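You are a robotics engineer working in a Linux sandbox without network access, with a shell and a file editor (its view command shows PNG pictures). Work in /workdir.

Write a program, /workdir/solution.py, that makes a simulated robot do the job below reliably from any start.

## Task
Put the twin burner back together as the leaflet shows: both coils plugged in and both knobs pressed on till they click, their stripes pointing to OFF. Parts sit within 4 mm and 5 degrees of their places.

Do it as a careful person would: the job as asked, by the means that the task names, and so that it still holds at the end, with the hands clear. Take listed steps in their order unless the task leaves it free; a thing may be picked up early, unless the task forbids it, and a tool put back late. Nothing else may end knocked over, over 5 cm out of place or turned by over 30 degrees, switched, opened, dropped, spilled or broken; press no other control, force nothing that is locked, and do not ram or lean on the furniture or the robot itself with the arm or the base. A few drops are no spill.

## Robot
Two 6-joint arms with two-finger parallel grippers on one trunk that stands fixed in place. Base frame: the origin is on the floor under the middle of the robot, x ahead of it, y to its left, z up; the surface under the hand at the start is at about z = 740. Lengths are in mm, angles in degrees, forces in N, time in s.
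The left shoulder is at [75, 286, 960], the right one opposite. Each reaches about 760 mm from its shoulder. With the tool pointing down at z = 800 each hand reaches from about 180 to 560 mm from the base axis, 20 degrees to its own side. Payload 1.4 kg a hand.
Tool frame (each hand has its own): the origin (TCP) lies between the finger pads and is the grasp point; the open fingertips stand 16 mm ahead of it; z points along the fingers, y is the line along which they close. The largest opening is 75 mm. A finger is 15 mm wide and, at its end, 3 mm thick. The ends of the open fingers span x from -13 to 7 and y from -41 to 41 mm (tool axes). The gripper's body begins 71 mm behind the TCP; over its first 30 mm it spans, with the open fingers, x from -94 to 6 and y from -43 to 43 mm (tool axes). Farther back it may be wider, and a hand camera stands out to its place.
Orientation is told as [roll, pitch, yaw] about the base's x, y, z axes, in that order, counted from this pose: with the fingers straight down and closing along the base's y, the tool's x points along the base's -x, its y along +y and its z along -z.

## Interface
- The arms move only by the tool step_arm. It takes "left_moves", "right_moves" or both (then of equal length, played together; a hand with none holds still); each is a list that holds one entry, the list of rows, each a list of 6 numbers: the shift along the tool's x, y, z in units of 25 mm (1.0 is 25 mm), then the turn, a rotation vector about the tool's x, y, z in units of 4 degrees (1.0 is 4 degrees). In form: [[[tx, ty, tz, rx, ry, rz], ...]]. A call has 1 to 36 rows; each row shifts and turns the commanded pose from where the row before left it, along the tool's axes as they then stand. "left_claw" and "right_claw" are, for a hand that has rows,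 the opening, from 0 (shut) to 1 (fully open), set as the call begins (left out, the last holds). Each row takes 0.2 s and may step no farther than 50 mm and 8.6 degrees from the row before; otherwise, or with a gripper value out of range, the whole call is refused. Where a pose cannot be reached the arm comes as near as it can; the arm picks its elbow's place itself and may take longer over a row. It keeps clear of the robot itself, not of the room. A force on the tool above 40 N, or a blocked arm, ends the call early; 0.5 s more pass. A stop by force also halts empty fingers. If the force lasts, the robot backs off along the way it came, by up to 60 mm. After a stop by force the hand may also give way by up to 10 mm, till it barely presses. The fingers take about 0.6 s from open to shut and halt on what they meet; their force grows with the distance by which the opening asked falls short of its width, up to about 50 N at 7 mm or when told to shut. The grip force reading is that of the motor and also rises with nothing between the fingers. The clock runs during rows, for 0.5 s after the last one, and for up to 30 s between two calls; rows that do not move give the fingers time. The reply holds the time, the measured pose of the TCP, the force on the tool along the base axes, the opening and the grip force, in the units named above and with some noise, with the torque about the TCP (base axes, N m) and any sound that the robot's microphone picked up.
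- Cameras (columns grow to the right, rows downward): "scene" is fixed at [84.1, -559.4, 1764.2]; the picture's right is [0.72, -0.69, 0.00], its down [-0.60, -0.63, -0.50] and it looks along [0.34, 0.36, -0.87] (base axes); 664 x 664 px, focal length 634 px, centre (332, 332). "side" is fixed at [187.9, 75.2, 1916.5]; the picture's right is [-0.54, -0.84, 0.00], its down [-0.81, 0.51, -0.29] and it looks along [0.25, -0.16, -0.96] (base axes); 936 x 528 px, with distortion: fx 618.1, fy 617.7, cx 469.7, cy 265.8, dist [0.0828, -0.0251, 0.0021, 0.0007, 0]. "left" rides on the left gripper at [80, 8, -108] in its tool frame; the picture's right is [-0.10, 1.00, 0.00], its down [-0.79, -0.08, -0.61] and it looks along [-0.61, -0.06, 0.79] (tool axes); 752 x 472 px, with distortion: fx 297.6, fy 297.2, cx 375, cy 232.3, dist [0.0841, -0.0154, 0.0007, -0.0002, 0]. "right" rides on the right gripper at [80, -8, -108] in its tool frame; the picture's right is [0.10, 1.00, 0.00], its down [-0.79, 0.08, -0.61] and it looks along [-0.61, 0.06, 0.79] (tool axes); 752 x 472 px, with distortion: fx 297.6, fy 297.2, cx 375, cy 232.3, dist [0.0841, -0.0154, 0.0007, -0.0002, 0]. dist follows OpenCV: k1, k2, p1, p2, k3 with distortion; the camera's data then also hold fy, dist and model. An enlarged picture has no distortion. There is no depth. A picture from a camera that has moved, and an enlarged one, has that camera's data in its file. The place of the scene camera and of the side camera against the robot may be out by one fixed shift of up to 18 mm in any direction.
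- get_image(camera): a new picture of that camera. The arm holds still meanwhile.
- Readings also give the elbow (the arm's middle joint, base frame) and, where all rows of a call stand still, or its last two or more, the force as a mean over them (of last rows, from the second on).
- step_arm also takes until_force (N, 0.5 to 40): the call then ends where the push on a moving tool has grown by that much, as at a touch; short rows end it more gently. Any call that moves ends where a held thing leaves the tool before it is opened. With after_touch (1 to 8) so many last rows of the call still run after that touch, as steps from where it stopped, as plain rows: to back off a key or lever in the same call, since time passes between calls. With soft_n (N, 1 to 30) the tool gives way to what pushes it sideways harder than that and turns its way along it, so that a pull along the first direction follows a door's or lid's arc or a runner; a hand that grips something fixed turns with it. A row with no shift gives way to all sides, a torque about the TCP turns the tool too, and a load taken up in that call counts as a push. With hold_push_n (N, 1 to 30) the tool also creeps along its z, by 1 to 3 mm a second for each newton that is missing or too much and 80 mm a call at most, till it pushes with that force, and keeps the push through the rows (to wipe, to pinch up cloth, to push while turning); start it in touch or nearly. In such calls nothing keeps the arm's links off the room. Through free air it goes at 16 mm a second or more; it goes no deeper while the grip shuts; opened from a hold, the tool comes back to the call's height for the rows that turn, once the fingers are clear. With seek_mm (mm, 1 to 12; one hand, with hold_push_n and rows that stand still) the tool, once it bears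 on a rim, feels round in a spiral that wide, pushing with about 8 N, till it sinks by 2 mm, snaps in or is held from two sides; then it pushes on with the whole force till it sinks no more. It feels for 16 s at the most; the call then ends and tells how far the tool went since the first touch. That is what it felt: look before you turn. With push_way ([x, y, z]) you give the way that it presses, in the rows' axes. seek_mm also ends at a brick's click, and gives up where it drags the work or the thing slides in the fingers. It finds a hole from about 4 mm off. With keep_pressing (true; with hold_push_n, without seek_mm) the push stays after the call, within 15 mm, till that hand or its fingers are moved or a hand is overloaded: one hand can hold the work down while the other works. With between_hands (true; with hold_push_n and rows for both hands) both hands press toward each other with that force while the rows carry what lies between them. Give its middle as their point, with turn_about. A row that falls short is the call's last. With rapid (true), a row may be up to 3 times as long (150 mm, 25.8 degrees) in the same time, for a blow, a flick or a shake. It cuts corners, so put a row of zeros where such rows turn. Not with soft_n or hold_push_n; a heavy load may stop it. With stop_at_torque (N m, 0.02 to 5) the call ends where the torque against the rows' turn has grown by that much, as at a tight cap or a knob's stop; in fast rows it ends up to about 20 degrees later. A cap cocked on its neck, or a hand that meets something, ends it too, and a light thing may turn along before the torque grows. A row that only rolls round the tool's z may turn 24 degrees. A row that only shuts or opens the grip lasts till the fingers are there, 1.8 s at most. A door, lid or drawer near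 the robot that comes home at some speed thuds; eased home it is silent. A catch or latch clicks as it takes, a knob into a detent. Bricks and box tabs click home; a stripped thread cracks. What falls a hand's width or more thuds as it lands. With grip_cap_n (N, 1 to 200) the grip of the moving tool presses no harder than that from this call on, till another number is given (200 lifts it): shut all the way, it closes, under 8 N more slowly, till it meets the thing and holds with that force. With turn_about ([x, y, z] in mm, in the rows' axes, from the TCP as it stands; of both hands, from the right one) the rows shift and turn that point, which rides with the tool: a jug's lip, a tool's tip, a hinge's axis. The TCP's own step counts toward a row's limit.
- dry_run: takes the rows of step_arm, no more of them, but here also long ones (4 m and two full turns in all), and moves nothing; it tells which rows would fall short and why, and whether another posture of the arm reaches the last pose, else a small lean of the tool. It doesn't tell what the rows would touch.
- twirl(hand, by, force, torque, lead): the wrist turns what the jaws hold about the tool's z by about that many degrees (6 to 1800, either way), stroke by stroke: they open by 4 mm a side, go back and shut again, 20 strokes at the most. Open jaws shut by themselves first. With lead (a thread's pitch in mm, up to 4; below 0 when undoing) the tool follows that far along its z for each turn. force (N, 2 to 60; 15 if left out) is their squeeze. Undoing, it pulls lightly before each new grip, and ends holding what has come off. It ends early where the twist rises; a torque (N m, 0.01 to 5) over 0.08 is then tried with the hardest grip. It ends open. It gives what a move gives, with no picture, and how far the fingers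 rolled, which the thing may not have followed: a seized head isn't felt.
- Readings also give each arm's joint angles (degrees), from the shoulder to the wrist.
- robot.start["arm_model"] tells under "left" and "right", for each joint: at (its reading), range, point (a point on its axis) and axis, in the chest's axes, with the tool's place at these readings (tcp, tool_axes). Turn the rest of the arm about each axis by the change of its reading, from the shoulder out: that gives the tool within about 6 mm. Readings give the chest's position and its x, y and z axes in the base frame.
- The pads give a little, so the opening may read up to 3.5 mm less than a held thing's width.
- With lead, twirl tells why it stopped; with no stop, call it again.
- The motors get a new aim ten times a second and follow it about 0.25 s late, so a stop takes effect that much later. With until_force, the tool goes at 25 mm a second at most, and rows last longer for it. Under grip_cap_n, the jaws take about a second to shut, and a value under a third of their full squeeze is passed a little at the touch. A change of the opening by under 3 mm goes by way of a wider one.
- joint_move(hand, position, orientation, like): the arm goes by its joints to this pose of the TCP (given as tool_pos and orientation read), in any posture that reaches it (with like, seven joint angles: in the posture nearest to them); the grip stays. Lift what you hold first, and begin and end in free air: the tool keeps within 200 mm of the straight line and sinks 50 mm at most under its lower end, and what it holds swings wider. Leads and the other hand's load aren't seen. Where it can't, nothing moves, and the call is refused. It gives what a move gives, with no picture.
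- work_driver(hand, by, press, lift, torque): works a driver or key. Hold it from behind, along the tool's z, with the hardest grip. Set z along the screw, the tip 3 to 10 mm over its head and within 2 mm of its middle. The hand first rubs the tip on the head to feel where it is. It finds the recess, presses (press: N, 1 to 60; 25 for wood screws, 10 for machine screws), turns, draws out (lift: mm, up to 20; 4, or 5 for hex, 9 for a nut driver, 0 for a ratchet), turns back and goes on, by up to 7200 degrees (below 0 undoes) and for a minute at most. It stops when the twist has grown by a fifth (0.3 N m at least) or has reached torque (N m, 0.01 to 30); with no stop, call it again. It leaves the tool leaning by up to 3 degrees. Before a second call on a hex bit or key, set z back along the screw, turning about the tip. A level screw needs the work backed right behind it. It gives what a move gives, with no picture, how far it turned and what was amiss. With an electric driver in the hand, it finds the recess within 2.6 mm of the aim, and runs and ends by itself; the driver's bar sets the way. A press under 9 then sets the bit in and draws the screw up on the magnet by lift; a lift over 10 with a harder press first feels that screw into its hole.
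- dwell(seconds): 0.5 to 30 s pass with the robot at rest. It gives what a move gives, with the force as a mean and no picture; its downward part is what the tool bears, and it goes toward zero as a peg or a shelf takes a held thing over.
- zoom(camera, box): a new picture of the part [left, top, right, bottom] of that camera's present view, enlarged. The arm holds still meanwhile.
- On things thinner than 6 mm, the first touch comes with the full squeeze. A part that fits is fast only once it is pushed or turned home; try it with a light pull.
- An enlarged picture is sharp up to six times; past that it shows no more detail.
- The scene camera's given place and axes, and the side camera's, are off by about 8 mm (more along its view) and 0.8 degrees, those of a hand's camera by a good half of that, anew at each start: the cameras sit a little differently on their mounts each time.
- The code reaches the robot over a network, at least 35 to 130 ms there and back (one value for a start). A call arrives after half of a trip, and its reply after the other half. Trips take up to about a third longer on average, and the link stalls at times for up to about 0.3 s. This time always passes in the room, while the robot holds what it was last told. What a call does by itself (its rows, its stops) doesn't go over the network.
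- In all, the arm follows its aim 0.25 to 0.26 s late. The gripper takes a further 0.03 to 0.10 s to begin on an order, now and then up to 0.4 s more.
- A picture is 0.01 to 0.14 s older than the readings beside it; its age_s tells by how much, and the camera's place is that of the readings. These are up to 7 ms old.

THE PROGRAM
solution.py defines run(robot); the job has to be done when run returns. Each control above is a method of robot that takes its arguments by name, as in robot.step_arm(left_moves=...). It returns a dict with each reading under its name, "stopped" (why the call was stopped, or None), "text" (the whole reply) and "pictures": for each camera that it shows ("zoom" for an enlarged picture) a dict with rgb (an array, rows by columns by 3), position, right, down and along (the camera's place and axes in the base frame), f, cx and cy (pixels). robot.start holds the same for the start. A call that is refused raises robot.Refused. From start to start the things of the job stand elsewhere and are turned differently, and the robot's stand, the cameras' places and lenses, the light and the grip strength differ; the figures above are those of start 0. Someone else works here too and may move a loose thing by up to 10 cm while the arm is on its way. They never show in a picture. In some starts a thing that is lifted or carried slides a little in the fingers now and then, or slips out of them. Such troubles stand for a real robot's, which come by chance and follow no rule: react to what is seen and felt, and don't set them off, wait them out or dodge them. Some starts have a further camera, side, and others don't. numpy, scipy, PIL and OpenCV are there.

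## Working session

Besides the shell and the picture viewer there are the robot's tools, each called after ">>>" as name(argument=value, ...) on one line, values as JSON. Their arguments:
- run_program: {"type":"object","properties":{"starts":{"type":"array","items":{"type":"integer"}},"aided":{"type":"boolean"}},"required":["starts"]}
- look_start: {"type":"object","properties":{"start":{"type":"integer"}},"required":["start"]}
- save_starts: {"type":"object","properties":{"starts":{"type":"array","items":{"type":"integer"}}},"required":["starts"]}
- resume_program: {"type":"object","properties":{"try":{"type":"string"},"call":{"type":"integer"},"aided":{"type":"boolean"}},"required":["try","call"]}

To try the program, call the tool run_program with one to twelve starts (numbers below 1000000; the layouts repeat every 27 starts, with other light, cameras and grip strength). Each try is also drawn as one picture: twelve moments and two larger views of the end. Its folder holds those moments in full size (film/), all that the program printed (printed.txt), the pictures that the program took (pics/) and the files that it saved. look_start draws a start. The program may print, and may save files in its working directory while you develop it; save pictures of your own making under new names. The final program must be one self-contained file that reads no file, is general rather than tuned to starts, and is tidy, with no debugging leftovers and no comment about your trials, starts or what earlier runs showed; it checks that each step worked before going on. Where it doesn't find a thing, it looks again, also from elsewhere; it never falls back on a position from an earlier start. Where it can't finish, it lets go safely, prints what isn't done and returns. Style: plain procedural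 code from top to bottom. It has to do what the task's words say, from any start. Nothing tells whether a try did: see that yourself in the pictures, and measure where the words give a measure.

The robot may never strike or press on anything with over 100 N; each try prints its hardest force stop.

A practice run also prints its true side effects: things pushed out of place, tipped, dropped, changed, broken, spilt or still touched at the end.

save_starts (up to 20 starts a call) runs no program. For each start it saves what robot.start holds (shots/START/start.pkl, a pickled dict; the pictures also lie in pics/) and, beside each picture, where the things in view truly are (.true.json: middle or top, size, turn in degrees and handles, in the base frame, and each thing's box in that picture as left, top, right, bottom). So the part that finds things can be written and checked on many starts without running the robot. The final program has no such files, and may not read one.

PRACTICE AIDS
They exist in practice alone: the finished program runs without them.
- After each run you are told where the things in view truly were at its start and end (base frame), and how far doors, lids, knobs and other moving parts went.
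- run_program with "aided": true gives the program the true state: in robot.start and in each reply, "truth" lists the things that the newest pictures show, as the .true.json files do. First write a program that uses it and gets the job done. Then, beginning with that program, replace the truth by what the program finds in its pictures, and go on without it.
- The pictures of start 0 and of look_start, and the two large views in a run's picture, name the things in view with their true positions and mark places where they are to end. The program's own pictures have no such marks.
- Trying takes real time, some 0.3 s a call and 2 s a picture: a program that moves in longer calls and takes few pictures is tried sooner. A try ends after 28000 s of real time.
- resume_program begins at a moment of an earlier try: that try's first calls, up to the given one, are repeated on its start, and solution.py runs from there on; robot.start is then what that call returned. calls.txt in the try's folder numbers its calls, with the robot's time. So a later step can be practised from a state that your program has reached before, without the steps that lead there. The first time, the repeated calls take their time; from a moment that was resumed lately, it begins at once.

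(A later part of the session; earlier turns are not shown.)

```bash
cd /workdir/dev; cat p4_find.py p5_hand.py
```

```text
# ---------------------------------------------------------------- finding the parts

RADIUS = dict(bowl=78.0, ring=86.0, coil=100.0, knob=17.0)
HEIGHT = dict(bowl=23.0, ring=8.0, coil=15.0, knob=22.0)
LYING = dict(bowl=(15, 15, 6, 3, 3, 0.01), ring=(15, 15, 6, 3, 3, 0.01), coil=(15, 15, 5, 2, 2, 10), knob=(10, 10, 6, 12, 12, 20))
LOOKOUTS = dict(bowl=[(290, 380), (540, 380), (580, 90), (330, 120)], ring=[(540, 380), (290, 380), (580, 90), (330, 120)],
                coil=[(580, 110), (540, 380), (330, 120), (290, 380)], knob=[(600, 20), (540, 330), (330, 330), (330, 120), (560, 150)])


def surround(kind, pose, margin):
    return apply(pose, drum((RADIUS[kind] + margin, 0), (RADIUS[kind] + margin, HEIGHT[kind])))


def base_solids():
    return [brick((BASE['near'], BASE['far']), (-BASE['end'], BASE['end']), (TABLE - DECK, 0))] + [
        brick((BASE['block_x'], BASE['far']), side * BASE['well_y'] + np.array([-1, 1]) * BASE['block_w'], (0, BASE['block_h'])) for side in (1, -1)]


def round_spots(view, kind, middle, half, level=BOARD):
    """Places on a patch of the table that look like a bowl, a ring or a coil."""
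    height = dict(bowl=BOWL['rim_z'], ring=RING['h'], coil=COIL['z'])[kind]
    circles = dict(bowl=[(BOWL['r'], 1)], ring=[(RING['top_r'], 1), (RING['inner'], -1)], coil=[(66, 1), (36, -1), (COIL['hub_r'], 1)])[kind]
    plan = from_above(view, np.r_[middle, level + height], half, 2.5)
    rough = lambda _: np.vstack([circle([0, 0, 0], radius, sign, VIVID, 48) for radius, sign in circles])
    found = snap(rough, plan, [frame(p=np.r_[middle, level + height])], max(half), 3, 2.0 if kind == 'coil' else 1.3, apart=20)
    return [T[:3, 3] - height * UP for score, T in found if score > dict(bowl=0.2, ring=0.2, coil=0.12)[kind]]


def dark_spots(view, middle, half, level=BOARD):
    """Places of dark patches of about a knob's size on coloured ground."""
    plan = from_above(view, np.r_[middle, level + 4], half, 2.0)
    bright, _, vivid = shades(plan['rgb'])
    around = cv2.morphologyEx(bright, cv2.MORPH_CLOSE, cv2.getStructuringElement(cv2.MORPH_ELLIPSE, (27, 27)))
    dark = ((bright < 0.62 * around) & (bright < 120) & (plan['free'] > 0)).astype(np.uint8)
    dark = cv2.morphologyEx(cv2.morphologyEx(dark, cv2.MORPH_CLOSE, np.ones((3, 3), np.uint8)), cv2.MORPH_OPEN, np.ones((4, 4), np.uint8))
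    count, labels, stats, _ = cv2.connectedComponentsWithStats(dark)
    spots = []
    for k in np.flatnonzero((stats[:, 4] > 100) & (stats[:, 4] < 900) & (stats[:, 2:4].max(1) < 50)):
        P = np.array(middle) - 2.0 * (np.argwhere(labels == k) - np.array(dark.shape) / 2)
        away = np.linalg.norm(P - view['pose'][:2, 3], axis=1)
        place = np.r_[P[away < away.min() + 34].mean(0), level]
        ground = sample(vivid, project(plan, place + 4 * UP + 30 * rays(24))[:, None])
        if np.percentile(ground, 70) > 40:
            spots.append((np.percentile(bright[labels == k] / (around[labels == k] + 1), 30), place))
    return [place for _, place in sorted(spots, key=lambda pair: pair[0])]


def measure(view, kind, guess, spread, shade=VIVID, span=0, variants=None, pivot=None):
    """Fits a part near a guessed pose; with a span, it first slides the guess or its variants by up to so many mm."""
    model = lambda eye: EDGES[kind](eye, shade)
    pixels = view['f'][0] / np.linalg.norm(guess[:3, 3] - view['pose'][:3, 3])
    starts = [guess]
    if span:
        maps = slope_maps(view['rgb'], view['free'], np.clip((0.6 if kind == 'knob' else 1.0) * pixels, 1, 5))
        tried = [snap(model, view, [T], span, maps=maps)[0] for T in variants or starts]
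        starts = [T for _, T in sorted(tried, key=lambda pair: -pair[0])[:3]]
    reaches = np.clip(np.array([3, 2, 1, 0.5]) * pixels, [5, 4, 3, 2], [30, 16, 8, 4])
    pivot = UP * HEIGHT[kind] / 2 if pivot is None else pivot
    return max((fit(model, [view], T, spread, reaches, pivot) for T in starts), key=lambda found: found['share'])


def is_good(found, kind):
    return found['share'] > dict(bowl=0.52, ring=0.44, coil=0.5, knob=0.62)[kind] and found['count'] > 45


def table_view(cell, view):
    """The view without the burner and what has been put on it."""
    return without(view, cell['base'], base_solids() + [surround(kind, pose, -10 * (kind == 'coil')) for (kind, _), pose in cell['done'].items()])


def on_burner(pose):
    return pose[2, 3] > BOARD + 22


def look_at_part(cell, arm, kind, pose, margin):
    """A close view of a loose part, and the kind of edge by which it stands out from its ground."""
    view = look_closely(arm, surround(kind, pose, margin))
    return (view, ANY) if on_burner(pose) else (table_view(cell, view), VIVID)


def identify(cell, arm, kind, place):
    """Looks closely at a place; gives the pose of the part that lies there, or None."""
    guess = frame(p=place)
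    view, shade = look_at_part(cell, arm, kind, guess, 18)
    ray = (place - view['pose'][:3, 3]) / (view['pose'][2, 3] - place[2])
    if kind in ('bowl', 'ring'):
        variants = [shifted(guess, ray * lower) for lower in (-8, 0, 8, 16)]
    else:
        variants = [frame(spin(yaw), place) for yaw in range(0, 360, 8 if kind == 'coil' else 15)]
    found = measure(view, kind, guess, LYING[kind], shade, 16, variants)
    return found['pose'] if is_good(found, kind) else None


def parts_in_view(cell, arm, kind):
    """Yields the loose parts of a kind that this hand sees, the nearest first."""
    view = table_view(cell, look(arm))
    patch = (470, 0), (340, 700)
    spots = dark_spots(view, *patch) if kind == 'knob' else round_spots(view, kind, *patch)
    cell['clutter'] = dark_spots(view, *patch)
    for place in sorted(spots[:4], key=lambda place: distance(arm, place)):
        pose = identify(cell, arm, kind, place)
        if pose is not None:
            yield pose


def search(cell, first, kind):
    """Yields loose parts of a kind, looking from one place after the other with one hand, then the other."""
    if cell['last put'] is not None:
        arm, place = cell['last put']
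        cell['last put'] = None
        q = viewpoint(arm, place, 260)
        if q is not None:
            take_turn(cell, arm)
            travel(arm, q, opening=0, still=3)
            yield from filter(lambda pose: pose is not None, [identify(cell, arm, kind, place)])
    for x, y in LOOKOUTS[kind]:
        for arm in sorted(cell['arms'], key=lambda arm: arm is not first):
            q = viewpoint(arm, [x, y * arm['side'] + 0.7 * cell['base'][1, 3], BOARD], 350)
            if q is not None:
                take_turn(cell, arm)
                travel(arm, q, opening=0, still=3)
                yield from parts_in_view(cell, arm, kind)


# ---------------------------------------------------------------- picking up and putting down

CLEAR = DECK + 36      # whatever travels keeps above this height
OPENING = dict(bowl=32, ring=36, coil=42, knob=34, skirt=52, pinch=50)
GRIPPED = dict(bowl=(8, 20), ring=(11, 20), coil=(21, 30), knob=(7, 16), skirt=(27, 38), pinch=(7, 36))


def take_turn(cell, arm):
    """Moves the other arm out of this one's way."""
    for other in cell['arms']:
        if other is not arm and np.linalg.norm(tool_pose(other)[:2, 3] - parking(other)[:2, 3]) > 40:
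            travel(other, posture(other, parking(other)), still=0)


def travel(arm, q, hangs=20.0, **options):
    """Goes to a posture over everything on the table; hangs tells how far the fingers or their load reach under the TCP."""
    now, goal, floor = tool_pose(arm), tool_pose(arm, q), CLEAR + hangs
    arm['learnt'] *= 0.6
    if now[2, 3] < floor - 5:
        checked(glide(arm, raised(arm, now, floor), step=20, still=0))
    if not arm['aim_known']:
        reset_aim(arm)
    if goal[2, 3] < floor - 5:
        checked(swing(arm, solve(arm, raised(arm, goal, floor), q)[0], floor, **dict(options, still=0)))
        return checked(glide(arm, goal, step=16, **options))
    return checked(swing(arm, q, floor, **options))


def raised(arm, T, height):
    """The pose lifted to a height, and drawn in where the arm is stretched."""
    inward = -unit(np.r_[T[:2, 3] - arm['points'][0, :2], 0])
    poses = [shifted(T, UP * (height - T[2, 3]) + inward * by) for by in (0, 5, 10, 20, 35, 50)]
    postures = (posture(arm, T, 2) for T in poses)
    return next((T for T, q in zip(poses, postures) if q is not None and q[2] > np.radians(40)), poses[-1])


def reachable(arm, T):
    q = posture(arm, T, 1)
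    if q is None:
        raise Failure('a pose is out of reach')
    return q


def grip_pose(yaw, lean, place, pad, lowest):
    """The tool with the point pad (mm along the fingertips' edge) over the place and no part of them under lowest."""
    R = pointing(yaw, lean)
    T = frame(R, np.array(place) - R @ [pad, 0, 16])
    return shifted(T, UP * max(0, lowest - apply(T, [[4, 0, 16], [-9, 0, 16]])[:, 2].min()))


def grips(arm, pose, style):
    """Ways to hold a part, as pairs of a cost and a tool pose in the part's frame, the cheapest first."""
    ahead, options = wrap(bearing(arm, pose[:3, 3]) - yaw_of(pose)), []
    if style in ('bowl', 'ring'):
        radius, height = dict(bowl=(71.0, 18.5), ring=(76.5, 4.0 if on_burner(pose) else 1.0))[style]
        for angle, hand, lean in itertools.product(range(0, 360, 15), (90, -90), (0, 8, 16, 24)):
            place = spin(angle) @ [radius, 0, height]
            options.append((lean + 0.08 * abs(wrap(angle + hand - ahead)), grip_pose(angle + hand, lean, place, -2.5, max(1, height - lean / 12))))
    elif style == 'coil':
        for yaw, lean in itertools.product((0, -10, 10, -20, 20, 60, -60, 50, -50, 120, -120, 180), range(16, 47, 3)):
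            options.append((lean + 0.3 * abs(yaw), grip_pose(yaw, lean, [0, 0, 4], -4.5, 1)))
    elif style == 'knob':
        for lean in range(0, 21, 5):
            options.append((2 * lean, grip_pose(0, lean, [0, 0, 10], -2.5, 10)))
    elif style == 'skirt':
        for twist, lean in itertools.product((0, -15, 15, -30, 30, -60, 60, -90, 90), range(0, 58, 2)):
            options.append((lean + 0.1 * abs(twist), grip_pose(ahead + twist, lean, [0, 0, 1], -2.5 + lean / 9, 1)))
    else:
        for twist, lean, short in itertools.product((0, -10, 10), range(44, 62, 2), (0, 4, 8)):
            place = spin(ahead + twist) @ [-short, 0, 10]
            options.append((lean + 2 * short + 0.1 * abs(twist), grip_pose(ahead + twist, lean, place, -2.5, 11)))
    return sorted(options, key=lambda pair: pair[0])


def keeps_clear(cell, T):
    """Whether the hand and its camera stay off the burner, the table, the robot's platform and what stands beside the work."""
    P = apply(T, np.vstack([brick((8, -90), (-60, 0, 60), (-58, -100)), brick((73, 99), (-22, 0, 22), (-104, -131)),
                            brick((8,), (-30, 30), (-30,)), brick((5, -95), (-50, 50), (-230,))]))
    x, y, z = apply(inverse(cell['base']), P).T
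    over = (x > BASE['near'] - 10) & (x < BASE['far'] + 10) & (np.abs(y) < BASE['end'] + 10)
    floor = np.where(over, np.where((x < BASE['block_x'] - 10) | (np.abs(np.abs(y) - BASE['well_y']) < 34), 27, 6), BOARD - DECK + 4)
    platform = (P[:, 0] < 165) & (np.abs(P[:, 1]) < 450) & (P[:, 2] < 900)
    return bool(np.all((z > floor) & (np.abs(y) < 570) & ~platform))


def strain(cell, arm, T, above=30):
    """How awkward work at a tool pose is, as a stretched arm moves coarsely; infinite where it cannot be done."""
    q = posture(arm, T) if keeps_clear(cell, T) else None
    if q is None or posture(arm, shifted(T, above * UP), 2) is None:
        return np.inf
    return 1.2 * max(0, 54 - np.degrees(q[2]), np.degrees(q[2]) - 138)


def choose_grip(cell, kind, pose, style, seats, least=np.inf):
    """The easiest way to take a part from where it lies to one of the seats: an arm, a grip and that seat, or None."""
    best = None
    for arm in sorted(cell['arms'], key=lambda arm: distance(arm, pose[:3, 3])):
        for cost, grip in grips(arm, pose, style):
            T = pose @ grip
            cost += max(0, distance(arm, pose[:3, 3]) - distance(arm['other'], pose[:3, 3])) / 10
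            crowded = kind in ('bowl', 'ring') and any(np.linalg.norm(T[:2, 3] - spot[:2]) < 55 for spot in cell['clutter'])
            cost += np.inf if crowded or cost >= least else strain(cell, arm, T)
            for more, seat in seats(arm, grip) if cost < least else ():
                total = cost + more + (strain(cell, arm, seat @ grip, 45) if cost + more < least else 0)
                if total < least:
                    best, least = (arm, grip, seat), total
    return best


def refind(cell, arm, kind, pose, doubt, span=0):
    """Measures anew a loose part near the hand."""
    view, shade = look_at_part(cell, arm, kind, pose, 6 + span)
    spread = np.array(LYING[kind]) * doubt
    found = measure(view, kind, pose, spread, shade, span)
    if not is_good(found, kind) and not span:
        found = measure(view, kind, pose, 2 * spread, shade, 10)
    if not is_good(found, kind):
        raise Failure('the %s is not where it was seen' % kind)
    return found['pose']


def pick(cell, arm, kind, pose, grip, style):
    """Closes in on a loose part, looking at it at each stage, and lifts it. Low parts are taken with the fingertips on the ground."""
    take_turn(cell, arm)
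    travel(arm, reachable(arm, raised(arm, pose @ grip, (pose @ grip)[2, 3] + 45)), opening=OPENING[style])
    pose = refind(cell, arm, kind, pose, 1, 14)
    checked(glide(arm, shifted(pose @ grip, 14 * UP), step=8))
    pose = refind(cell, arm, kind, pose, 0.3)
    settle(arm, shifted(pose @ grip, 9 * UP), (0, 0, 14), (0.7, 0.7, 0.3, 0.3, 0.3, 0.3), 1.8, 2)
    if kind == 'bowl' or (kind != 'knob' and on_burner(pose)):
        checked(glide(arm, pose @ grip, step=4))
        settle(arm, pose @ grip, (0, 0, 14), (0.5, 0.5, 1, 0.3, 0.3, 0.3), 1.1, 3)
    else:
        for deeper in (2.5, 4):
            checked(glide(arm, shifted(pose @ grip, -deeper * UP), step=4, free=False))
            if gap(pose @ grip, tool_pose(arm))[2] < 0.5:
                break
    pose = refind(cell, arm, kind, pose, 0.2)
    say('pick off', kind, gap(pose @ grip, tool_pose(arm)), 'q', np.degrees(arm['q']))
    held = inverse(tool_pose(arm)) @ pose
    set_opening(arm, 0, 5)
    if not GRIPPED[style][0] < arm['width'] < GRIPPED[style][1] + 6:
        raise Failure('the fingers missed the %s' % kind)
    arm.update(load=kind, held=held, origin=pose)
    checked(glide(arm, raised(arm, tool_pose(arm), tool_pose(arm)[2, 3] + (35 if kind == 'bowl' else 18)), step=5))
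    measure_hold(arm, look_closely(arm, surround(kind, load_pose(arm), 8)), ANY if on_burner(pose) else VIVID, 2.5)


def load_pose(arm):
    return tool_pose(arm) @ arm['held']


def measure_hold(arm, view, shade, doubt=1.0):
    """Measures anew how the part sits in the fingers, where it may have slid or swung."""
    kind, held = arm['load'], arm['held']
    if arm['width'] < 4:
        raise Failure('the %s has slipped out of the fingers' % kind)
    spread = np.array([1.5, 1.5, 1.5, 2, 2, 0.01 if kind in ('bowl', 'ring') else 2]) * doubt
    found = measure(view, kind, view['tool'] @ held, spread, shade)
    if found['share'] < 0.72:
        swung = [view['tool'] @ nudged(held, [0, 0, 0, a, b, 0], 12 * UP) for a in range(-18, 19, 6) for b in (-16, -8, 0, 8, 16)]
        other = measure(view, kind, view['tool'] @ held, 2 * spread, shade, 10, swung)
        found = other if other['share'] > found['share'] + 0.06 else found
    if is_good(found, kind):
        arm['held'] = inverse(view['tool']) @ found['pose']
    say('hold', kind, round(found['share'], 2), gap(held, arm['held']), 'w', arm['width'])


def track_base(cell, views):
    """Measures anew where the burner stands, as seen from this posture; looks farther round if it has moved."""
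    wells = [side for side in (1, -1) if ('bowl', side) not in cell['done']]
    stems = [side for side in (1, -1) if ('knob', side) not in cell['done']]
    model, base = (lambda eye: base_edges(eye, wells, stems)), cell['base']
    found = fit(model, views, base, (2.5, 2.5, 1.5, 0.3, 0.3, 0.6), (8, 5, 3, 2))
    if found['share'] < 0.55:
        guesses = [nudged(base, [0, 0, 0, 0, 0, yaw], base[:3, 3]) for yaw in (-3, -1.5, 0, 1.5, 3)]
        start = snap(model, from_above(views[0], base[:3, 3], (170, 240), 1.0), guesses, 20)[0][1]
        other = fit(model, views, start, (4, 4, 2, 0.4, 0.4, 1.5), (8, 5, 3, 2))
        found = other if other['share'] > found['share'] + 0.1 else found
    if found['share'] < 0.45 or found['count'] < 20:
        say('base not seen', found['share'], found['count'])
        return False
    cell['base'] = found['pose']
    return True


def hull_of(kind):
    coil = [drum((70, 7), (70, 15)), brick((96, COIL['tip']), (-14, 14), (5.5, 9))] + coil_solids()
    return dict(bowl=[drum((45, 0), (78, 20), (78, 23))], ring=[], coil=coil, knob=knob_solids())[kind]


def hanging(arm):
    """How far the held part reaches under the TCP; a bowl may yet swing down."""
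    solid = np.vstack(hull_of(arm['load']) or [drum((RING['r'], 0))])
    return tool_pose(arm)[2, 3] - apply(load_pose(arm), solid)[:, 2].min() + (12 if arm['load'] == 'bowl' else 0)


def let_go(arm, opening, rise=35):
    set_opening(arm, opening, 4)
    arm['load'] = None
    checked(glide(arm, raised(arm, tool_pose(arm), tool_pose(arm)[2, 3] + rise), step=8, still=1))


def bare_spot(view, place):
    """The nearest place with even colour all round it, off a board's edge and off other things."""
    for offset in sorted(itertools.product(range(-45, 46, 15), range(-45, 46, 15), [0]), key=np.linalg.norm):
        u = project(view, place + offset + np.vstack([radius * rays(16) for radius in (6, 16, 26, 36)]))
        free = is_free(view, u)
        if free.mean() > 0.7:
            rgb = sample(view['rgb'], u[free][:, None])[:, 0] + 5
            if np.ptp(rgb / rgb.sum(1, keepdims=True), axis=0).max() < 0.07:
                return place + offset
    return place


def set_down(cell, arm, pose):
    """Puts the held part down on the table."""
    goal = pose @ inverse(arm['held'])
    travel(arm, reachable(arm, raised(arm, goal, goal[2, 3] + 70)), hangs=hanging(arm))
    if arm['load'] == 'knob':
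        view = look(arm)
        spot = frame(pose[:3, :3], bare_spot(without(view, load_pose(arm), hull_of('knob'), 3), pose[:3, 3]))
        say('spot', spot[:3, 3] - pose[:3, 3])
        pose = spot if strain(cell, arm, spot @ inverse(arm['held'])) < np.inf else pose
        goal = pose @ inverse(arm['held'])
    checked(glide(arm, shifted(goal, 10 * UP), step=8))
    settle(arm, shifted(goal, 7 * UP), arm['held'][:3, 3], (0.2, 0.2, 0.5, 0.6, 0.6, 0.1), 1.5, 2)
    checked(glide(arm, shifted(goal, 0.5 * UP), step=3, free=False))
    cell['last put'] = arm, pose[:3, 3]
    let_go(arm, arm['width'] + 14)
```

```bash
cd /workdir/dev; cat p6_job.py; for f in d0_log.py x0.py e5.py mk.sh; do echo "#### $f"; cat $f; done
```

```text
# ---------------------------------------------------------------- the job

SEAT_HEIGHT = dict(bowl=-19.5, ring=0.3, coil=8.9, knob=1.0)
AHEAD = np.array([1.0, 0.0, 0.0])


def seat_of(cell, kind, side):
    """Where a part belongs, in the burner's frame."""
    x, y = (BASE['stem_x'], side * BASE['stem_y']) if kind == 'knob' else (0, side * BASE['well_y'])
    if kind == 'ring':
        x, y = cell['done']['bowl', side][:2, 3]
    return frame(p=[x, y, SEAT_HEIGHT[kind]])


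def seats_for(cell, kind, side):
    """The poses in which a part may end, with their costs, for an arm and a grip. Round parts may be turned."""
    seat = cell['base'] @ seat_of(cell, kind, side)
    if kind in ('coil', 'knob'):
        return lambda arm, grip: [(0, seat)]
    yaws = (-15, -40, 10, -65, 35, -90)
    return lambda arm, grip: [(k, seat @ frame(spin(arm['side'] * yaw - 180 - yaw_of(grip)))) for k, yaw in enumerate(yaws)]


def rests_for(cell):
    """Poses on the table, where a bowl or a ring lay before, from which a knob is easy to take by its fin."""
    return lambda arm, grip: [(0.3 * abs(twist) + abs(distance(arm, place) - 350) / 10, frame(spin(bearing(arm, place) + twist), place))
                              for place in cell['vacant'] for twist in sorted(range(-180, 180, 20), key=abs)]


def bring_nearer(cell, pose):
    """Moves a knob to where it can be taken by its fin, stripe ahead. Tells whether it could be reached."""
    for style, most in (('skirt', 95), ('pinch', np.inf), ('skirt', np.inf)):
        choice = choose_grip(cell, 'knob', pose, style, rests_for(cell), most)
        if choice is not None:
            arm, grip, rest = choice
            pick(cell, arm, 'knob', pose, grip, style)
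            set_down(cell, arm, rest)
            return True
    return False


def fetch(cell, kind, side):
    """Finds a loose part and picks it up so that it can go to its seat. Gives the arm and the seat."""
    for _ in range(3):
        for pose in search(cell, cell['arms'][side < 0], kind):
            choice = choose_grip(cell, kind, pose, kind, seats_for(cell, kind, side), 40 if kind == 'knob' else np.inf)
            if choice is not None:
                arm, grip, seat = choice
                pick(cell, arm, kind, pose, grip, kind)
                return arm, inverse(cell['base']) @ seat
            if kind == 'knob' and bring_nearer(cell, pose):
                break
        else:
            break
    raise Failure('no %s was found within reach' % kind)


def tool_goal(cell, arm, seat, offset):
    return cell['base'] @ shifted(seat, offset) @ inverse(arm['held'])


def off_seat(cell, arm, seat):
    return gap(seat, inverse(cell['base']) @ load_pose(arm))


def line_up(cell, arm, region=None):
    """Measures anew where the held part and the burner are, with a closer look at a region of the burner."""
    kind = arm['load']
    views = [look(arm)] + ([] if region is None else [look_closely(arm, apply(cell['base'], region))])
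    measure_hold(arm, views[-1 if kind == 'knob' else 0], ANY)
    if kind == 'coil' and region is not None:
        found = fit(lambda eye: coil_edges(eye, ANY), views, load_pose(arm), (1, 1, 1, 1, 1, 1), (6, 4, 3, 2), 10 * UP)
        if is_good(found, kind):
            arm['held'] = inverse(tool_pose(arm)) @ found['pose']
    return track_base(cell, [without(view, load_pose(arm), hull_of(kind), 0.7) for view in views])


def bring(cell, arm, seat, stops):
    """Brings the held part towards its seat by way of these offsets, looking at each."""
    for stage, offset in enumerate(stops):
        goal = tool_goal(cell, arm, seat, offset)
        if stage == 0:
            travel(arm, reachable(arm, goal), hangs=hanging(arm))
        else:
            checked(glide(arm, goal, step=6))
        if not line_up(cell, arm) and stage == 0:
            cell['base lost'] = True
            raise Failure('the burner is not where it was seen')


def push_home(cell, arm, seat, way):
    """Pushes the held part along a way to its seat, harder and harder, till it snaps in or plainly sticks."""
    to_go, extra = [], np.zeros(6)
    while len(to_go) < 16 and not arm['snapped']:
        to_go.append(-off_seat(cell, arm, seat)[:3] @ way)
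        say('push', off_seat(cell, arm, seat), 'trail', np.degrees(arm['aim'] - arm['q']), np.array(arm['reply'].get(arm['hand'] + '_mean force', 0)))
        if len(to_go) > 4 and to_go[-5] - to_go[-1] < 1.2 and to_go[-1] > 7:
            break
        q = solve(arm, tool_goal(cell, arm, seat, way * (4 - to_go[-1])), arm['q'])[0]
        lead, firm = leads(arm, q), np.clip((q - arm['q']) / np.radians(0.15), -1, 1)
        if aim_at(arm, q + lead.mean(0) + firm * (lead[1] - lead[0]) / 2 + extra)['stopped']:
            break
        extra += 0.7 * (q - arm['q'])
    say('pushed', arm['load'], off_seat(cell, arm, seat), arm['snapped'], len(to_go))
    relax(arm)


def fasten(cell, arm, seat, way, stops, point, weight, region):
    """Lines a point of the held part up at each stop and pushes the part home; tries again a little aside if it sticks."""
    arm['snapped'] = False
    for aside in ((0, 0), (0, 0), (1.2, 0.6), (-1.2, 0.6), (0, -1.0)):
        aside = [0, aside[0], aside[1]] if way[0] else [aside[1], aside[0], 0]
        for offset, within in stops:
            goal = lambda: tool_goal(cell, arm, seat, np.add(offset, aside))
            checked(glide(arm, goal(), step=3))
            for _ in range(3):
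                settle(arm, goal(), apply(arm['held'], point), weight, within, 5)
                line_up(cell, arm, region)
                say('off', off_seat(cell, arm, seat), 'miss', miss_of(arm, goal(), apply(arm['held'], point), weight))
                if np.linalg.norm(miss_of(arm, goal(), apply(arm['held'], point), weight)) < 2 * within:
                    break
        push_home(cell, arm, seat, way)
        if not arm['snapped']:
            glide(arm, tool_goal(cell, arm, seat, -18 * way), step=3, free=False)
            relax(arm)
        if arm['snapped'] or off_seat(cell, arm, seat)[:3] @ way > -3:
            return
    raise Failure('the %s did not snap in' % arm['load'])


def inspect(cell, arm, kind, seat):
    """Where a part that has been let go of sits, in the burner's frame; None if it is not seen near its seat."""
    view = look(arm)
    track_base(cell, [without(view, cell['base'] @ seat, hull_of(kind), 1)])
    if kind == 'knob':
        view = look_closely(arm, surround(kind, cell['base'] @ seat, 10))
    spread = np.array([3, 3, 2, 2, 2, 0.01 if kind in ('bowl', 'ring') else 4])
    found = measure(view, kind, cell['base'] @ seat, spread, ANY)
    if not is_good(found, kind):
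        found = measure(view, kind, cell['base'] @ seat, 3 * spread, ANY, 20)
    say('inspect', kind, round(found['share'], 2), gap(seat, inverse(cell['base']) @ found['pose']))
    return inverse(cell['base']) @ found['pose'] if is_good(found, kind) else None


def sits_well(seat, pose):
    off = np.full(6, np.inf) if pose is None else gap(seat, pose)
    return np.linalg.norm(off[:2]) < 3.2 and abs(off[2]) < 3.5 and np.linalg.norm(off[3:]) < 3.5


def lay(cell, kind, side):
    """Sets a bowl into its well or a ring over its bowl."""
    arm, seat = fetch(cell, kind, side)
    if not on_burner(arm['origin']):
        cell['vacant'].append(np.r_[arm['origin'][:2, 3], BOARD] + dict(bowl=45, ring=-45)[kind] * AHEAD)
    bring(cell, arm, seat, [UP * dict(bowl=50, ring=32)[kind], UP * dict(bowl=22, ring=14)[kind]])
    opening = arm['width'] + 12
    tips = apply(seat @ inverse(arm['held']), brick((4, -9), (opening / 2 + 3, -opening / 2 - 3), (16,)))
    drop = max(1.0, dict(bowl=2.0, ring=4.0)[kind] - tips[:, 2].min())
    for above in (7, 4)[:1 + (kind == 'ring')]:
        if above == 4:
            line_up(cell, arm)
        settle(arm, tool_goal(cell, arm, seat, (drop + above) * UP), arm['held'][:3, 3], (1, 1, 0.3, 1, 1, 0.1), 1.0, 3)
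    checked(glide(arm, tool_goal(cell, arm, seat, drop * UP), step=3, free=False))
    say('lay', kind, off_seat(cell, arm, seat), 'drop', drop)
    let_go(arm, opening)
    pose = inspect(cell, arm, kind, seat)
    if not sits_well(seat, pose):
        cell['last put'] = arm, (cell['base'] @ (seat if pose is None else pose))[:3, 3]
        raise Failure('the %s does not sit right' % kind)
    cell['done'][kind, side] = pose


def plug(cell, kind, side):
    """Slides a coil's prongs into its block, with its legs on the ring."""
    arm, seat = fetch(cell, kind, side)
    bring(cell, arm, seat, [[-20, 0, 32], [-20, 0, 14]])
    fasten(cell, arm, seat, AHEAD, [([-19, 0, 7], 1.6), ([-17, 0, 2.5], 1.0), ([-15.5, 0, 0.3], 0.7)], [COIL['tip'], 0, COIL['lead_z']],
           (0.3, 1, 0.9, 0.4, 0.8, 0.5), brick((70, 125), side * BASE['well_y'] + np.array([-35, 35]), (0, 25)))
    cell['done'][kind, side] = seat
    let_go(arm, 40)
    inspect(cell, arm, kind, seat)


def press_on(cell, kind, side):
    """Presses a knob onto its stem, with its stripe towards OFF."""
    arm, seat = fetch(cell, kind, side)
    bring(cell, arm, seat, [60 * UP])
    fasten(cell, arm, seat, -UP, [(47 * UP, 1.5), (16 * UP, 0.7)], [0, 0, 0],
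           (1, 1, 0.25, 0.5, 0.5, 0.5), apply(seat, brick((-25, 25), (-45, 45), (0, 70))))
    cell['done'][kind, side] = seat
    let_go(arm, 30)
    inspect(cell, arm, kind, seat)


def find_base_again(cell):
    for arm in cell['arms']:
        take_turn(cell, arm)
        travel(arm, viewpoint(arm, cell['base'][:3, 3], 330), opening=0, still=3)
        view = look(arm)
        wells = [side for side in (1, -1) if ('bowl', side) not in cell['done']]
        model, base = (lambda eye: base_edges(eye, wells)), cell['base']
        guesses = [nudged(base, [0, 0, 0, 0, 0, yaw], base[:3, 3]) for yaw in range(-30, 31, 3)]
        starts = snap(model, from_above(view, base[:3, 3], (260, 330)), guesses, 120, 4)
        found = max((fit(model, [view], T, (15, 15, 2, 0.5, 0.5, 4), (12, 8, 5, 3, 2)) for _, T in starts), key=lambda found: found['share'])
        if found['share'] > 0.6:
            cell['base'], cell['base lost'] = found['pose'], False
            return


def recover(cell):
    """After a step that failed: puts back what a hand holds, and draws the hands off."""
    for arm in cell['arms']:
        if arm['load'] and arm['width'] > 4:
            set_down(cell, arm, arm['origin'])
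        elif arm['load']:
            arm['load'], cell['last put'] = None, (arm, arm['origin'][:3, 3])
        elif tool_pose(arm)[2, 3] < CLEAR:
            let_go(arm, max(arm['width'], 40))
    if cell['base lost']:
        find_base_again(cell)


def achieve(cell, step, kind, side):
    """Tries a step up to five times. Gives what went wrong last, or None once it has worked."""
    trouble = None
    for _ in range(5):
        try:
            if trouble:
                recover(cell)
            if (kind, side) not in cell['done']:
                step(cell, kind, side)
            return None
        except (Failure, cell['robot'].Refused) as failure:
            trouble = str(failure)
            say('FAIL', kind, side, trouble); print(kind, side, trouble[:90], _LOG['calls'])
    return trouble
#### d0_log.py


# ---- dev logging
import pickle as _pk, time as _time
_LOG = dict(f=None, views=0, truth=None, t=0, calls=0)
def note(tag, **d):
    if _LOG['f'] is None: _LOG['f'] = open('log.pkl', 'wb')
    _pk.dump((tag, dict(d, t=_LOG['t'], call=_LOG['calls'])), _LOG['f']); _LOG['f'].flush()
class Wrapped:
    def __init__(s, robot):
        s._r = robot; s.start = robot.start; s.Refused = robot.Refused; _LOG['truth'] = robot.start.get('truth')
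        note('start', start={k: v for k, v in robot.start.items() if k != 'pictures'})
    def __getattr__(s, name):
        def call(**kw):
            r = getattr(s._r, name)(**kw); _LOG['calls'] += 1
            _LOG['t'] = r.get('t', _LOG['t']); _LOG['truth'] = r.get('truth') or _LOG['truth']
            note('call', name=name, kw=kw, reply={k: v for k, v in r.items() if k != 'pictures'})
            return r
        return call
_make_view, _fit, _play = make_view, fit, play
def make_view(arm, picture):
    v = _make_view(arm, picture); _LOG['views'] += 1; v['id'] = _LOG['views']
    note('view', view={k: x for k, x in v.items() if k not in ('rgb', 'free')}, png=cv2.imencode('.png', picture['rgb'])[1], width=arm['width'], hand=arm['hand'], truth=_LOG['truth'])
    return v
def fit(model, views, guess, spread, *a, **k):
    r = _fit(model, views, guess, spread, *a, **k); U = []
    for v in views:
        if 'id' in v:
            E = model(apply(inverse(r['pose']), v['pose'][:3, 3])); u, n = edge_pixels(v, r['pose'], E); ok = is_free(v, u)
            U.append((v['id'], u.astype(np.float32), np.where(ok, np.abs(edge_candidates(v, u, n, E[:, 9], 3)[0]).min(1) < 1.05, 2).astype(np.int8)))
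    import sys
    note('fit', by=sys._getframe(1).f_code.co_name, result=r, guess=guess, spread=spread, U=U)
    return r
def play(arm, path, *a, **k):
    q0 = arm['q']; r = _play(arm, path, *a, **k)
    import sys
    note('play', by=sys._getframe(1).f_code.co_name, hand=arm['hand'], q0=q0, want=path[-1], q=arm['q'], aim=arm['aim'], lead=leads(arm, arm['q']), learnt=arm['learnt'].copy(), tool=tool_pose(arm), goal=tool_pose(arm, path[-1]))
    return r
def keep(cell, tag):
    note('state', name=tag, cell=dict(cell, **{'last put': None, 'robot': None}, arms=[{k: v for k, v in a.items() if k not in ('robot', 'other')} for a in cell['arms']]))
def say(*a):
    note('msg', text=' '.join(str(np.round(x, 1)) if isinstance(x, (float, np.ndarray)) else str(x) for x in a))
def truth_of(name):
    return sorted([t for t in _LOG['truth'] if t['name'] == name], key=lambda t: -t['centre'][1])
np.set_printoptions(precision=2, suppress=True, linewidth=200)
#### x0.py
def go(cell):
    for kind, step in (('bowl', lay), ('ring', lay), ('coil', plug), ('knob', press_on)):
        for side in (1, -1):
            if achieve(cell, step, kind, side):
                print('NOT DONE', kind, side); return
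            keep(cell, kind + str(side))
    for arm in cell['arms']: travel(arm, posture(arm, parking(arm)))
    print('DONE')
#### e5.py
def run(robot):
    robot = Wrapped(robot)
    cell = {'robot': robot, 'arms': make_arms(robot), 'done': {}, 'clutter': [], 'vacant': [], 'last put': None, 'base lost': False}
    calibrate(cell); keep(cell, 'cal')
    go(cell)
#### mk.sh
#!/bin/bash
cd /workdir/dev; cat p[0-9]_*.py "$@" > ../solution.py; ./py -m py_compile ../solution.py; rm -rf ../__pycache__
```

View /workdir/start0/pics/000_scene.png

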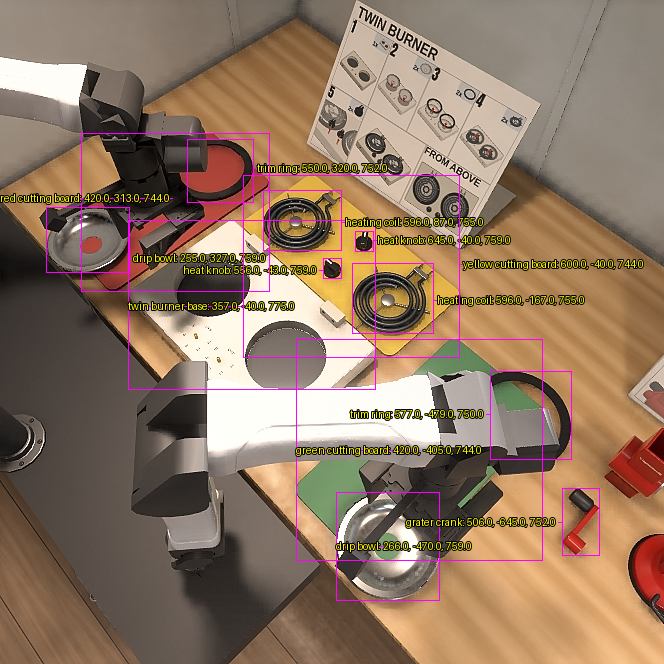

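```bash
cd /workdir/dev; cat res.py; echo ------; cat T.py; echo ------; cat sv.py; echo -----; cat tl.py; ls /workdir/runs | tail -30
```

```text
from T import *
import base64,subprocess
# res.py RUN state_name exp.py : builds solution.py with the state embedded; exp.py defines go(cell)
run,name,exp=sys.argv[1:4]
d=[d for t,d in log(run) if t=='state' and d['name']==name][-1]; print('state at call',d['call'])
src='''
import base64 as _b
def run(robot):
    robot = Wrapped(robot)
    cell = _pk.loads(_b.b64decode(%r))
    cell['robot'] = robot; a, b = cell['arms']; a['other'], b['other'] = b, a
    for arm in (a, b):
        arm['robot'] = robot; take_readings(arm, robot.start if 'left_tool_pos' in robot.start else arm['reply'])
    keep(cell, 'resumed')
    go(cell)
''' % base64.b64encode(pickle.dumps(dict(d['cell'],arms=[dict(a,reply={k:v for k,v in a['reply'].items() if k not in('pictures','truth')}) for a in d['cell']['arms']])))
open('/tmp/res_run.py','w').write(src); subprocess.run(['/workdir/dev/mk.sh','d0_log.py',exp,'/tmp/res_run.py'])
------
import sys, glob, pickle, json, time
sys.path.insert(0,'/workdir/dev')
for _f in sorted(glob.glob('/workdir/dev/p[0-9]_*.py')): exec(compile(open(_f).read(),_f,'exec'))
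from logw import load_log
from mont import mont
np.set_printoptions(precision=2,suppress=True,linewidth=200)
def things(r, name):
    return sorted([t for t in r['truth'] if t['name'] == name], key=lambda t: -t['centre'][1])
def raw_view(p):
    return dict(make_lens(p), pose=camera_pose(p), rgb=cv2.GaussianBlur(p['rgb'].astype(np.float32),(0,0),.7), free=np.ones(p['rgb'].shape[:2],np.uint8))
def draw(view, items=(), scale=1, gamma=.6, crop=None):
    im=(255*(np.clip(view['rgb'][...,::-1],0,255)/255)**gamma).astype(np.uint8)
    im=cv2.resize(im,None,fx=scale,fy=scale,interpolation=cv2.INTER_CUBIC); U=[]
    for model,T in items:
        E=model(apply(inverse(T),view['pose'][:3,3])); u,n=edge_pixels(view,T,E); ok=is_free(view,u)
        o,s=edge_candidates(view,u,n,E[:,9],3); U.append(u[ok])
        for p,k,r in zip(u,ok,np.abs(o).min(1)):
            cv2.circle(im,tuple(int(x) for x in np.clip((p+.5)*scale-.5,-5e3,5e3)*16),18,((0,255,0) if r<1 else (0,0,255)) if k else (255,128,0),-1,cv2.LINE_AA,4)
    if crop and U and len(np.vstack(U)):
        U=np.vstack(U)*scale; c=(U.min(0)+U.max(0))/2; h=max(np.ptp(U,axis=0)/[1.4,1])*.5*crop+8
        M=np.array([[150/h,0,210-c[0]*150/h],[0,150/h,150-c[1]*150/h]]); im=cv2.warpAffine(im,M,(420,300),flags=cv2.INTER_AREA)
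    return im
def bundle(G,keys,model,D,reaches=(6,4,4,3,3,3),sig=2.):
    """D: list of dict(views,guess,spread,pose)"""
    G0=dict(G)
    for reach in reaches:
        A=np.eye(len(keys))/sig**2; b=-np.array([G[k]-G0[k] for k in keys])/sig**2
        for d in D:
            r=fit(model,d['views'],d['guess'],d['spread'],(reach,reach),start=d['pose']); d['pose']=T=r['pose']; d['share']=r['share']
            Jp=[];Jg=[];R=[];W=[]
            for v in d['views']:
                eye=apply(inverse(T),v['pose'][:3,3]); E=model(eye); u,n=edge_pixels(v,T,E)
                o,s=edge_candidates(v,u,n,E[:,9],reach); w=np.minimum(s/8,1)/(1+(o/max(.7,reach*.3))**2)**2; k=w.argmax(1); ar=np.arange(len(k))
                Jp.append(np.stack([np.sum(n*(project(v,apply(nudged(T,e,T[:3,3]),E[:,:3]))-u),1)/.01 for e in .01*np.eye(6)],1)); c=[]
                for kk in keys:
                    G[kk]+=.002; E2=model(eye); G[kk]-=.002
                    j=np.sum(n*(project(v,apply(T,E2[:,:3]))-u),1)/.002 if len(E2)==len(E) else np.zeros(len(E))
                    c.append(np.where(np.abs(j)<30,j,0))
                Jg.append(np.stack(c,1)); R.append(np.where(s[ar,k]>0,o[ar,k],0)); W.append(w[ar,k]*is_free(v,u)*.5)
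            Jp=np.vstack(Jp);Jg=np.vstack(Jg);R=np.concatenate(R);W=np.concatenate(W); pr=np.diag(1/np.array(d['spread'],float)**2)
            App=Jp.T@(Jp*W[:,None])+pr; Apg=Jp.T@(Jg*W[:,None]); bp=Jp.T@(W*R)-pr@gap(d['guess'],T); K=np.linalg.solve(App,Apg).T
            A+=Jg.T@(Jg*W[:,None])-K@Apg; b+=Jg.T@(W*R)-K@bp
        for k,e in zip(keys,np.linalg.solve(A,b)): G[k]+=e
    print('shares',np.array([d['share'] for d in D]))
    print(', '.join('%s=%.2f(%.2f)'%(k,G[k],s) for k,s in zip(keys,np.sqrt(np.diag(np.linalg.inv(A))))))
def log(run):
    out=[]
    with open(glob.glob(f'/workdir/runs/{run}/log.pkl')[0],'rb') as f:
        while True:
            try: out.append(pickle.load(f))
            except Exception: return out
def logged_view(d):
    rgb=cv2.imdecode(d['png'],cv2.IMREAD_COLOR)
    v=dict(d['view'],rgb=cv2.GaussianBlur(rgb.astype(np.float32),(0,0),.7),free=np.ones(rgb.shape[:2],np.uint8))
    return without(v,v['tool'],gripper_solids(d['width']))
def scatter(pts,xr,yr,title='',size=300,grid=.5):
    im=np.full((size,size,3),255,np.uint8); X=lambda x:int((x-xr[0])/(xr[1]-xr[0])*size); Y=lambda y:int(size-(y-yr[0])/(yr[1]-yr[0])*size)
    for g in np.arange(-40,40)*grid:
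        c=(0,0,0) if abs(g)<1e-9 else (215,215,215); cv2.line(im,(X(g),0),(X(g),size),c); cv2.line(im,(0,Y(g)),(size,Y(g)),c)
    for x,y,c in pts: cv2.circle(im,(X(x),Y(y)),2,dict(r=(0,0,255),b=(255,0,0),g=(0,160,0))[c],-1)
    cv2.putText(im,title,(3,14),0,.45,(0,0,0)); cv2.rectangle(im,(0,0),(size-1,size-1),(0,0,0)); return im
NAME=dict(coil='heating coil',knob='heat knob',ring='trim ring',bowl='drip bowl')
def true_poses(truth,kind,B=None):
    """true poses, carried into the frame in which the base stands at B"""
    G=np.eye(4)
    if B is not None:
        t=[t for t in truth if t['name']=='twin burner base'][0]; G=B@inverse(frame(spin(t['yaw']+90),[t['centre'][0],t['centre'][1],DECK])@frame(p=[1,0,0]))
    out=[]
    for t in truth:
        if t['name']==NAME[kind]:
            R=spin(t['yaw']+90*(kind in('coil','knob'))); out.append(G@frame(R,np.array(t['centre'])-R@[16*(kind=='coil'),0,dict(coil=7.5,knob=11,ring=4,bowl=11.5)[kind]]))
    return out
------
from T import *
# sv.py run id,id,... [cols] [scale]
run=sys.argv[1]; ids=[int(x) for x in sys.argv[2].split(',')]; cols=int(sys.argv[3]) if len(sys.argv)>3 else 2; sc=float(sys.argv[4]) if len(sys.argv)>4 else 0.85
L=log(run); ims=[]
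for i in ids:
    d=[d for t,d in L if t=='view' and d['view']['id']==i][0]
    rgb=cv2.imdecode(d['png'],cv2.IMREAD_COLOR); im=(255*(rgb[...,::-1]/255)**.7).astype(np.uint8); s=sc*752/im.shape[1]
    im=cv2.resize(im,None,fx=s,fy=s,interpolation=cv2.INTER_AREA if s<1 else cv2.INTER_CUBIC)
    if 'raw' not in sys.argv:
      for t,f in L:
        if t=='fit':
            for j,u,h in f['U']:
                if j==i:
                    for p,k in zip(u,h): cv2.circle(im,tuple(int(x) for x in np.clip((p+.5)*s-.5,-5e3,5e3)*16),20,[(0,0,255),(0,255,0),(255,128,0)][k],-1,cv2.LINE_AA,4)
    cv2.putText(im,'%d c%d'%(i,d['call']),(4,16),0,.55,(0,255,255),2); ims.append(im)
h=max(i.shape[0] for i in ims); w=max(i.shape[1] for i in ims); M=np.zeros((h*((len(ims)+cols-1)//cols),w*cols,3),np.uint8)
for k,im in enumerate(ims): M[k//cols*h:k//cols*h+im.shape[0],k%cols*w:k%cols*w+im.shape[1]]=im
cv2.imwrite('/tmp/v.png',M)
-----
from T import *
run=sys.argv[1]; a=int(sys.argv[2]) if len(sys.argv)>2 else 0; b=int(sys.argv[3]) if len(sys.argv)>3 else 9999
for tag,d in log(run):
    if not a<=d['call']<=b: continue
    if tag=='play':
        print(d['call'],'%.0f'%d['t'],'play',d['by'],d['hand'][0],d['tool'][:3,3].round(1),'err',gap(d['goal'],d['tool']).round(1))
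    elif tag=='call' and d['name']!='get_image' and d['name']!='zoom':
        r=d['reply']; h='left' if 'left_moves' in d['kw'] else 'right'
        ex={k:v for k,v in d['kw'].items() if 'moves' not in k}
        import re
        s=re.findall(r'(?im)^.*(?:heard).*$',r['text'])
        if ex or r['stopped'] or s or 'F' in sys.argv: print(d['call'],'   ',ex,'w',r.get(h+'_width'),'F',r.get(h+'_mean force',r.get(h+'_ft_force')),(r['stopped'] or '')[:70],s)
    elif tag=='view': print(d['call'],'  view',d['view']['id'],d['hand'][0],'f%.0f'%d['view']['f'][0])
    elif tag=='fit' and d['by'] not in ('<listcomp>','discover_base','measure_mount'):
        r=d['result']; print(d['call'],'    fit',d['by'],'%.2f %d'%(r['share'],r['count']),r['pose'][:3,3].round(1),'yaw %.1f tilt %.1f'%(yaw_of(r['pose']),tilt_of(r['pose'])),'d',gap(d['guess'],r['pose']).round(1))
    elif tag=='state': print(d['call'],'STATE',d['name'],d['cell']['base'][:3,3],yaw_of(d['cell']['base']))
    elif tag=='msg': print(d['call'],'MSG',d['text'])
007_start19
007_start4
007_start6
007_start9
008_start0
008_start4
008_start9
009_start0
009_start4
009_start9
010_start0
010_start4
010_start9
011_start0
011_start4
011_start9
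012_start4
013_start0
013_start4
013_start9
014_start0
014_start1
014_start2
014_start3
014_start5
014_start9
015_start0
015_start3
015_start5
015_start6
```

```bash
cd /workdir; for s in 0 1 2 3 5 9; do echo "== $s"; dev/py dev/tl.py 014_start$s | grep -E "STATE|MSG (lay|inspect) ring"; done
```

```text
== 0
28 STATE cal [349.54 -37.92 797.5 ] 0.04058533052114559
55 STATE bowl1 [352.11 -36.79 799.93] -0.016985399272957735
80 STATE bowl-1 [350.17 -37.32 799.51] 0.3775144561090005
105 MSG lay ring [ 2.  -1.7  5.8 -0.2 -0.3 -0.1] drop 3.7
108 MSG inspect ring 0.6 [ 2.2 -2.1  0.5  0.3  0.3  0. ]
108 STATE ring1 [351.01 -37.54 799.47] 0.19726781162660456
138 MSG lay ring [ 4.6 -0.3  2.1  0.  -1.1  0.5] drop 1.0
141 MSG inspect ring 0.5 [ 0.3  0.8 -0.5  0.5 -0.1 -0. ]
141 STATE ring-1 [351.98 -39.53 798.01] -0.18976992954435443
193 STATE coil1 [352.05 -36.24 798.74] 0.2146929514098387
258 STATE coil-1 [352.46 -39.17 799.13] 0.06805201209717544
321 STATE knob1 [351.19 -39.46 799.7 ] 0.15899710820695587
380 STATE knob-1 [351.94 -38.18 799.75] 0.237014553552386
== 1
28 STATE cal [361.71 -97.1  797.5 ] -1.90202209974867
55 STATE bowl1 [ 358.8  -100.53  796.82] -2.016618875685786
81 STATE bowl-1 [362.17 -97.11 799.49] -1.5703461004082293
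108 MSG lay ring [ 0.4 -1.2  5.1 -0.2 -0.1  0.1] drop 3.6
111 MSG inspect ring 0.6 [-0.7 -0.9  0.8  0.6  0.1 -0. ]
111 STATE ring1 [361.15 -98.32 799.15] -2.2511502294492614
138 MSG lay ring [-0.8 -0.8  8.4 -0.  -0.2 -0. ] drop 6.2
141 MSG inspect ring 0.8 [-0.9  0.3  2.5 -0.1  0.1  0. ]
141 STATE ring-1 [ 364.66 -100.34  798.93] -2.246990185669078
501 STATE coil1 [361.46 -98.54 798.43] -1.6385702905006267
550 STATE coil-1 [363.03 -99.53 798.04] -2.1414240154281816
611 STATE knob1 [364.06 -98.89 799.3 ] -1.8464428699832611
== 2
28 STATE cal [347.72   6.36 797.5 ] -1.4041613779141475
55 STATE bowl1 [347.84   4.95 799.36] -1.7723670073941942
81 STATE bowl-1 [348.62   4.72 799.53] -1.5133014311911335
107 MSG lay ring [-0.8 -0.5  7.1  0.2  0.2 -0.2] drop 5.3
110 MSG inspect ring 0.5 [-0.5 -0.9  0.5 -0.2  1.1 -0. ]
110 STATE ring1 [349.92   7.51 798.98] -1.310950027331497
135 MSG lay ring [-0.4  2.6  7.8  0.3 -0.   0.1] drop 4.7
138 MSG inspect ring 0.6 [ 0.1  0.3  0.6  0.4  1.  -0. ]
138 STATE ring-1 [346.58   6.55 799.18] -1.040409953827892
176 STATE coil1 [349.67   7.83 798.23] -1.1500987303233945
219 STATE coil-1 [349.96   3.69 799.6 ] -1.5975699165722115
277 STATE knob1 [349.16   5.73 799.72] -1.4577203503332425
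507 STATE knob-1 [350.42   6.36 800.34] -1.4530303523421655
== 3
28 STATE cal [348.7   67.38 797.5 ] 1.5619284991824376
54 STATE bowl1 [350.17  69.26 799.94] 1.5107811666348214
81 STATE bowl-1 [349.43  66.45 799.8 ] 1.8320324514970348
105 MSG lay ring [-1.1 -1.1  2.7 -0.   0.4 -0.1] drop 1.0
108 MSG inspect ring 0.5 [ 0.2  1.6 -0.2 -0.5  0.8  0. ]
108 STATE ring1 [349.67  67.41 799.88] 1.286955191816535
152 MSG lay ring [-1.6 -1.9  4.2 -0.2  0.1  0.6] drop 4.7
155 MSG inspect ring 0.5 [ 0.1 -1.2  0.4 -0.2  1.9  0. ]
155 STATE ring-1 [346.54  67.86 798.76] 1.589181125742245
201 STATE coil1 [350.76  70.33 798.59] 1.691457000815373
262 STATE coil-1 [348.44  68.62 799.04] 1.4434529560372733
301 STATE knob1 [350.84  69.44 799.34] 1.6036919722667875
365 STATE knob-1 [350.74  68.84 800.08] 1.4074492641330667
== 5
28 STATE cal [360.5   45.89 797.5 ] -2.6202153431410946
55 STATE bowl1 [361.72  44.97 798.54] -2.6998998680913533
84 STATE bowl-1 [357.39  48.36 798.31] -2.487368261621143
110 MSG lay ring [-1.1 -0.3  4.  -0.2  0.  -0.2] drop 2.6
113 MSG inspect ring 0.5 [ 1.1  1.6  2.5 -1.5  1.4  0. ]
113 STATE ring1 [360.03  46.36 797.54] -3.1410463464452323
141 MSG lay ring [-0.5 -0.2  8.3  0.1  0.1  0.6] drop 4.8
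144 MSG inspect ring 0.5 [-0.2  0.3  0.4 -0.1  0.4  0. ]
144 STATE ring-1 [360.78  45.63 800.35] -2.4065568809532336
240 STATE coil1 [362.54  46.97 797.41] -2.486464253805522
683 STATE coil-1 [362.44  43.03 799.47] -2.9236319715055448
753 STATE knob1 [362.09  44.69 798.71] -2.760464658947953
823 STATE knob-1 [362.87  44.47 799.11] -2.777938574756888
== 9
28 STATE cal [358.42  -5.38 797.5 ] -2.9239687265887606
56 STATE bowl1 [359.29  -6.16 798.52] -3.2249451331053547
84 STATE bowl-1 [358.22  -5.02 800.14] -2.5868928640197137
107 MSG lay ring [-1.7  0.8  6.   0.2  0.3 -0.3] drop 3.9
110 MSG inspect ring 0.6 [-1.2 -0.4  0.5 -0.2  1.1  0. ]
110 STATE ring1 [359.89  -6.37 798.54] -3.141541864032782
134 MSG lay ring [ 0.8  1.1  5.1  0.1 -0.3 -0.2] drop 4.0
137 MSG inspect ring 0.7 [ 1.5  1.8  2.3  0.4  2.  -0. ]
137 STATE ring-1 [357.67  -4.92 800.04] -2.576579509128636
178 STATE coil1 [361.28  -4.77 798.12] -2.759153046130708
219 STATE coil-1 [361.23  -7.87 799.55] -3.209805593752198
279 STATE knob1 [360.27  -8.11 799.9 ] -2.8730805733202716
```

```bash
cd /workdir; dev/py dev/tl.py 014_start0 106 146 | grep -E "view" | tr '\n' ';'; dev/py dev/tl.py 014_start9 135 142 | grep -E "view" | tr '\n' ';'
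```

```text
108   view 40 l f298;111   view 41 r f298;112   view 42 r f897;115   view 43 r f472;117   view 44 r f445;121   view 45 r f410;124   view 46 r f407;128   view 47 r f298;130   view 48 r f298;134   view 49 r f298;141   view 50 r f298;144   view 51 l f298;145   view 52 l f691;137   view 50 r f298;140   view 51 l f298;141   view 52 l f683;
```

```bash
cd /workdir; dev/py dev/sv.py 014_start0 40,50,51,49 2 0.9 raw
```

```text
(no output)
```

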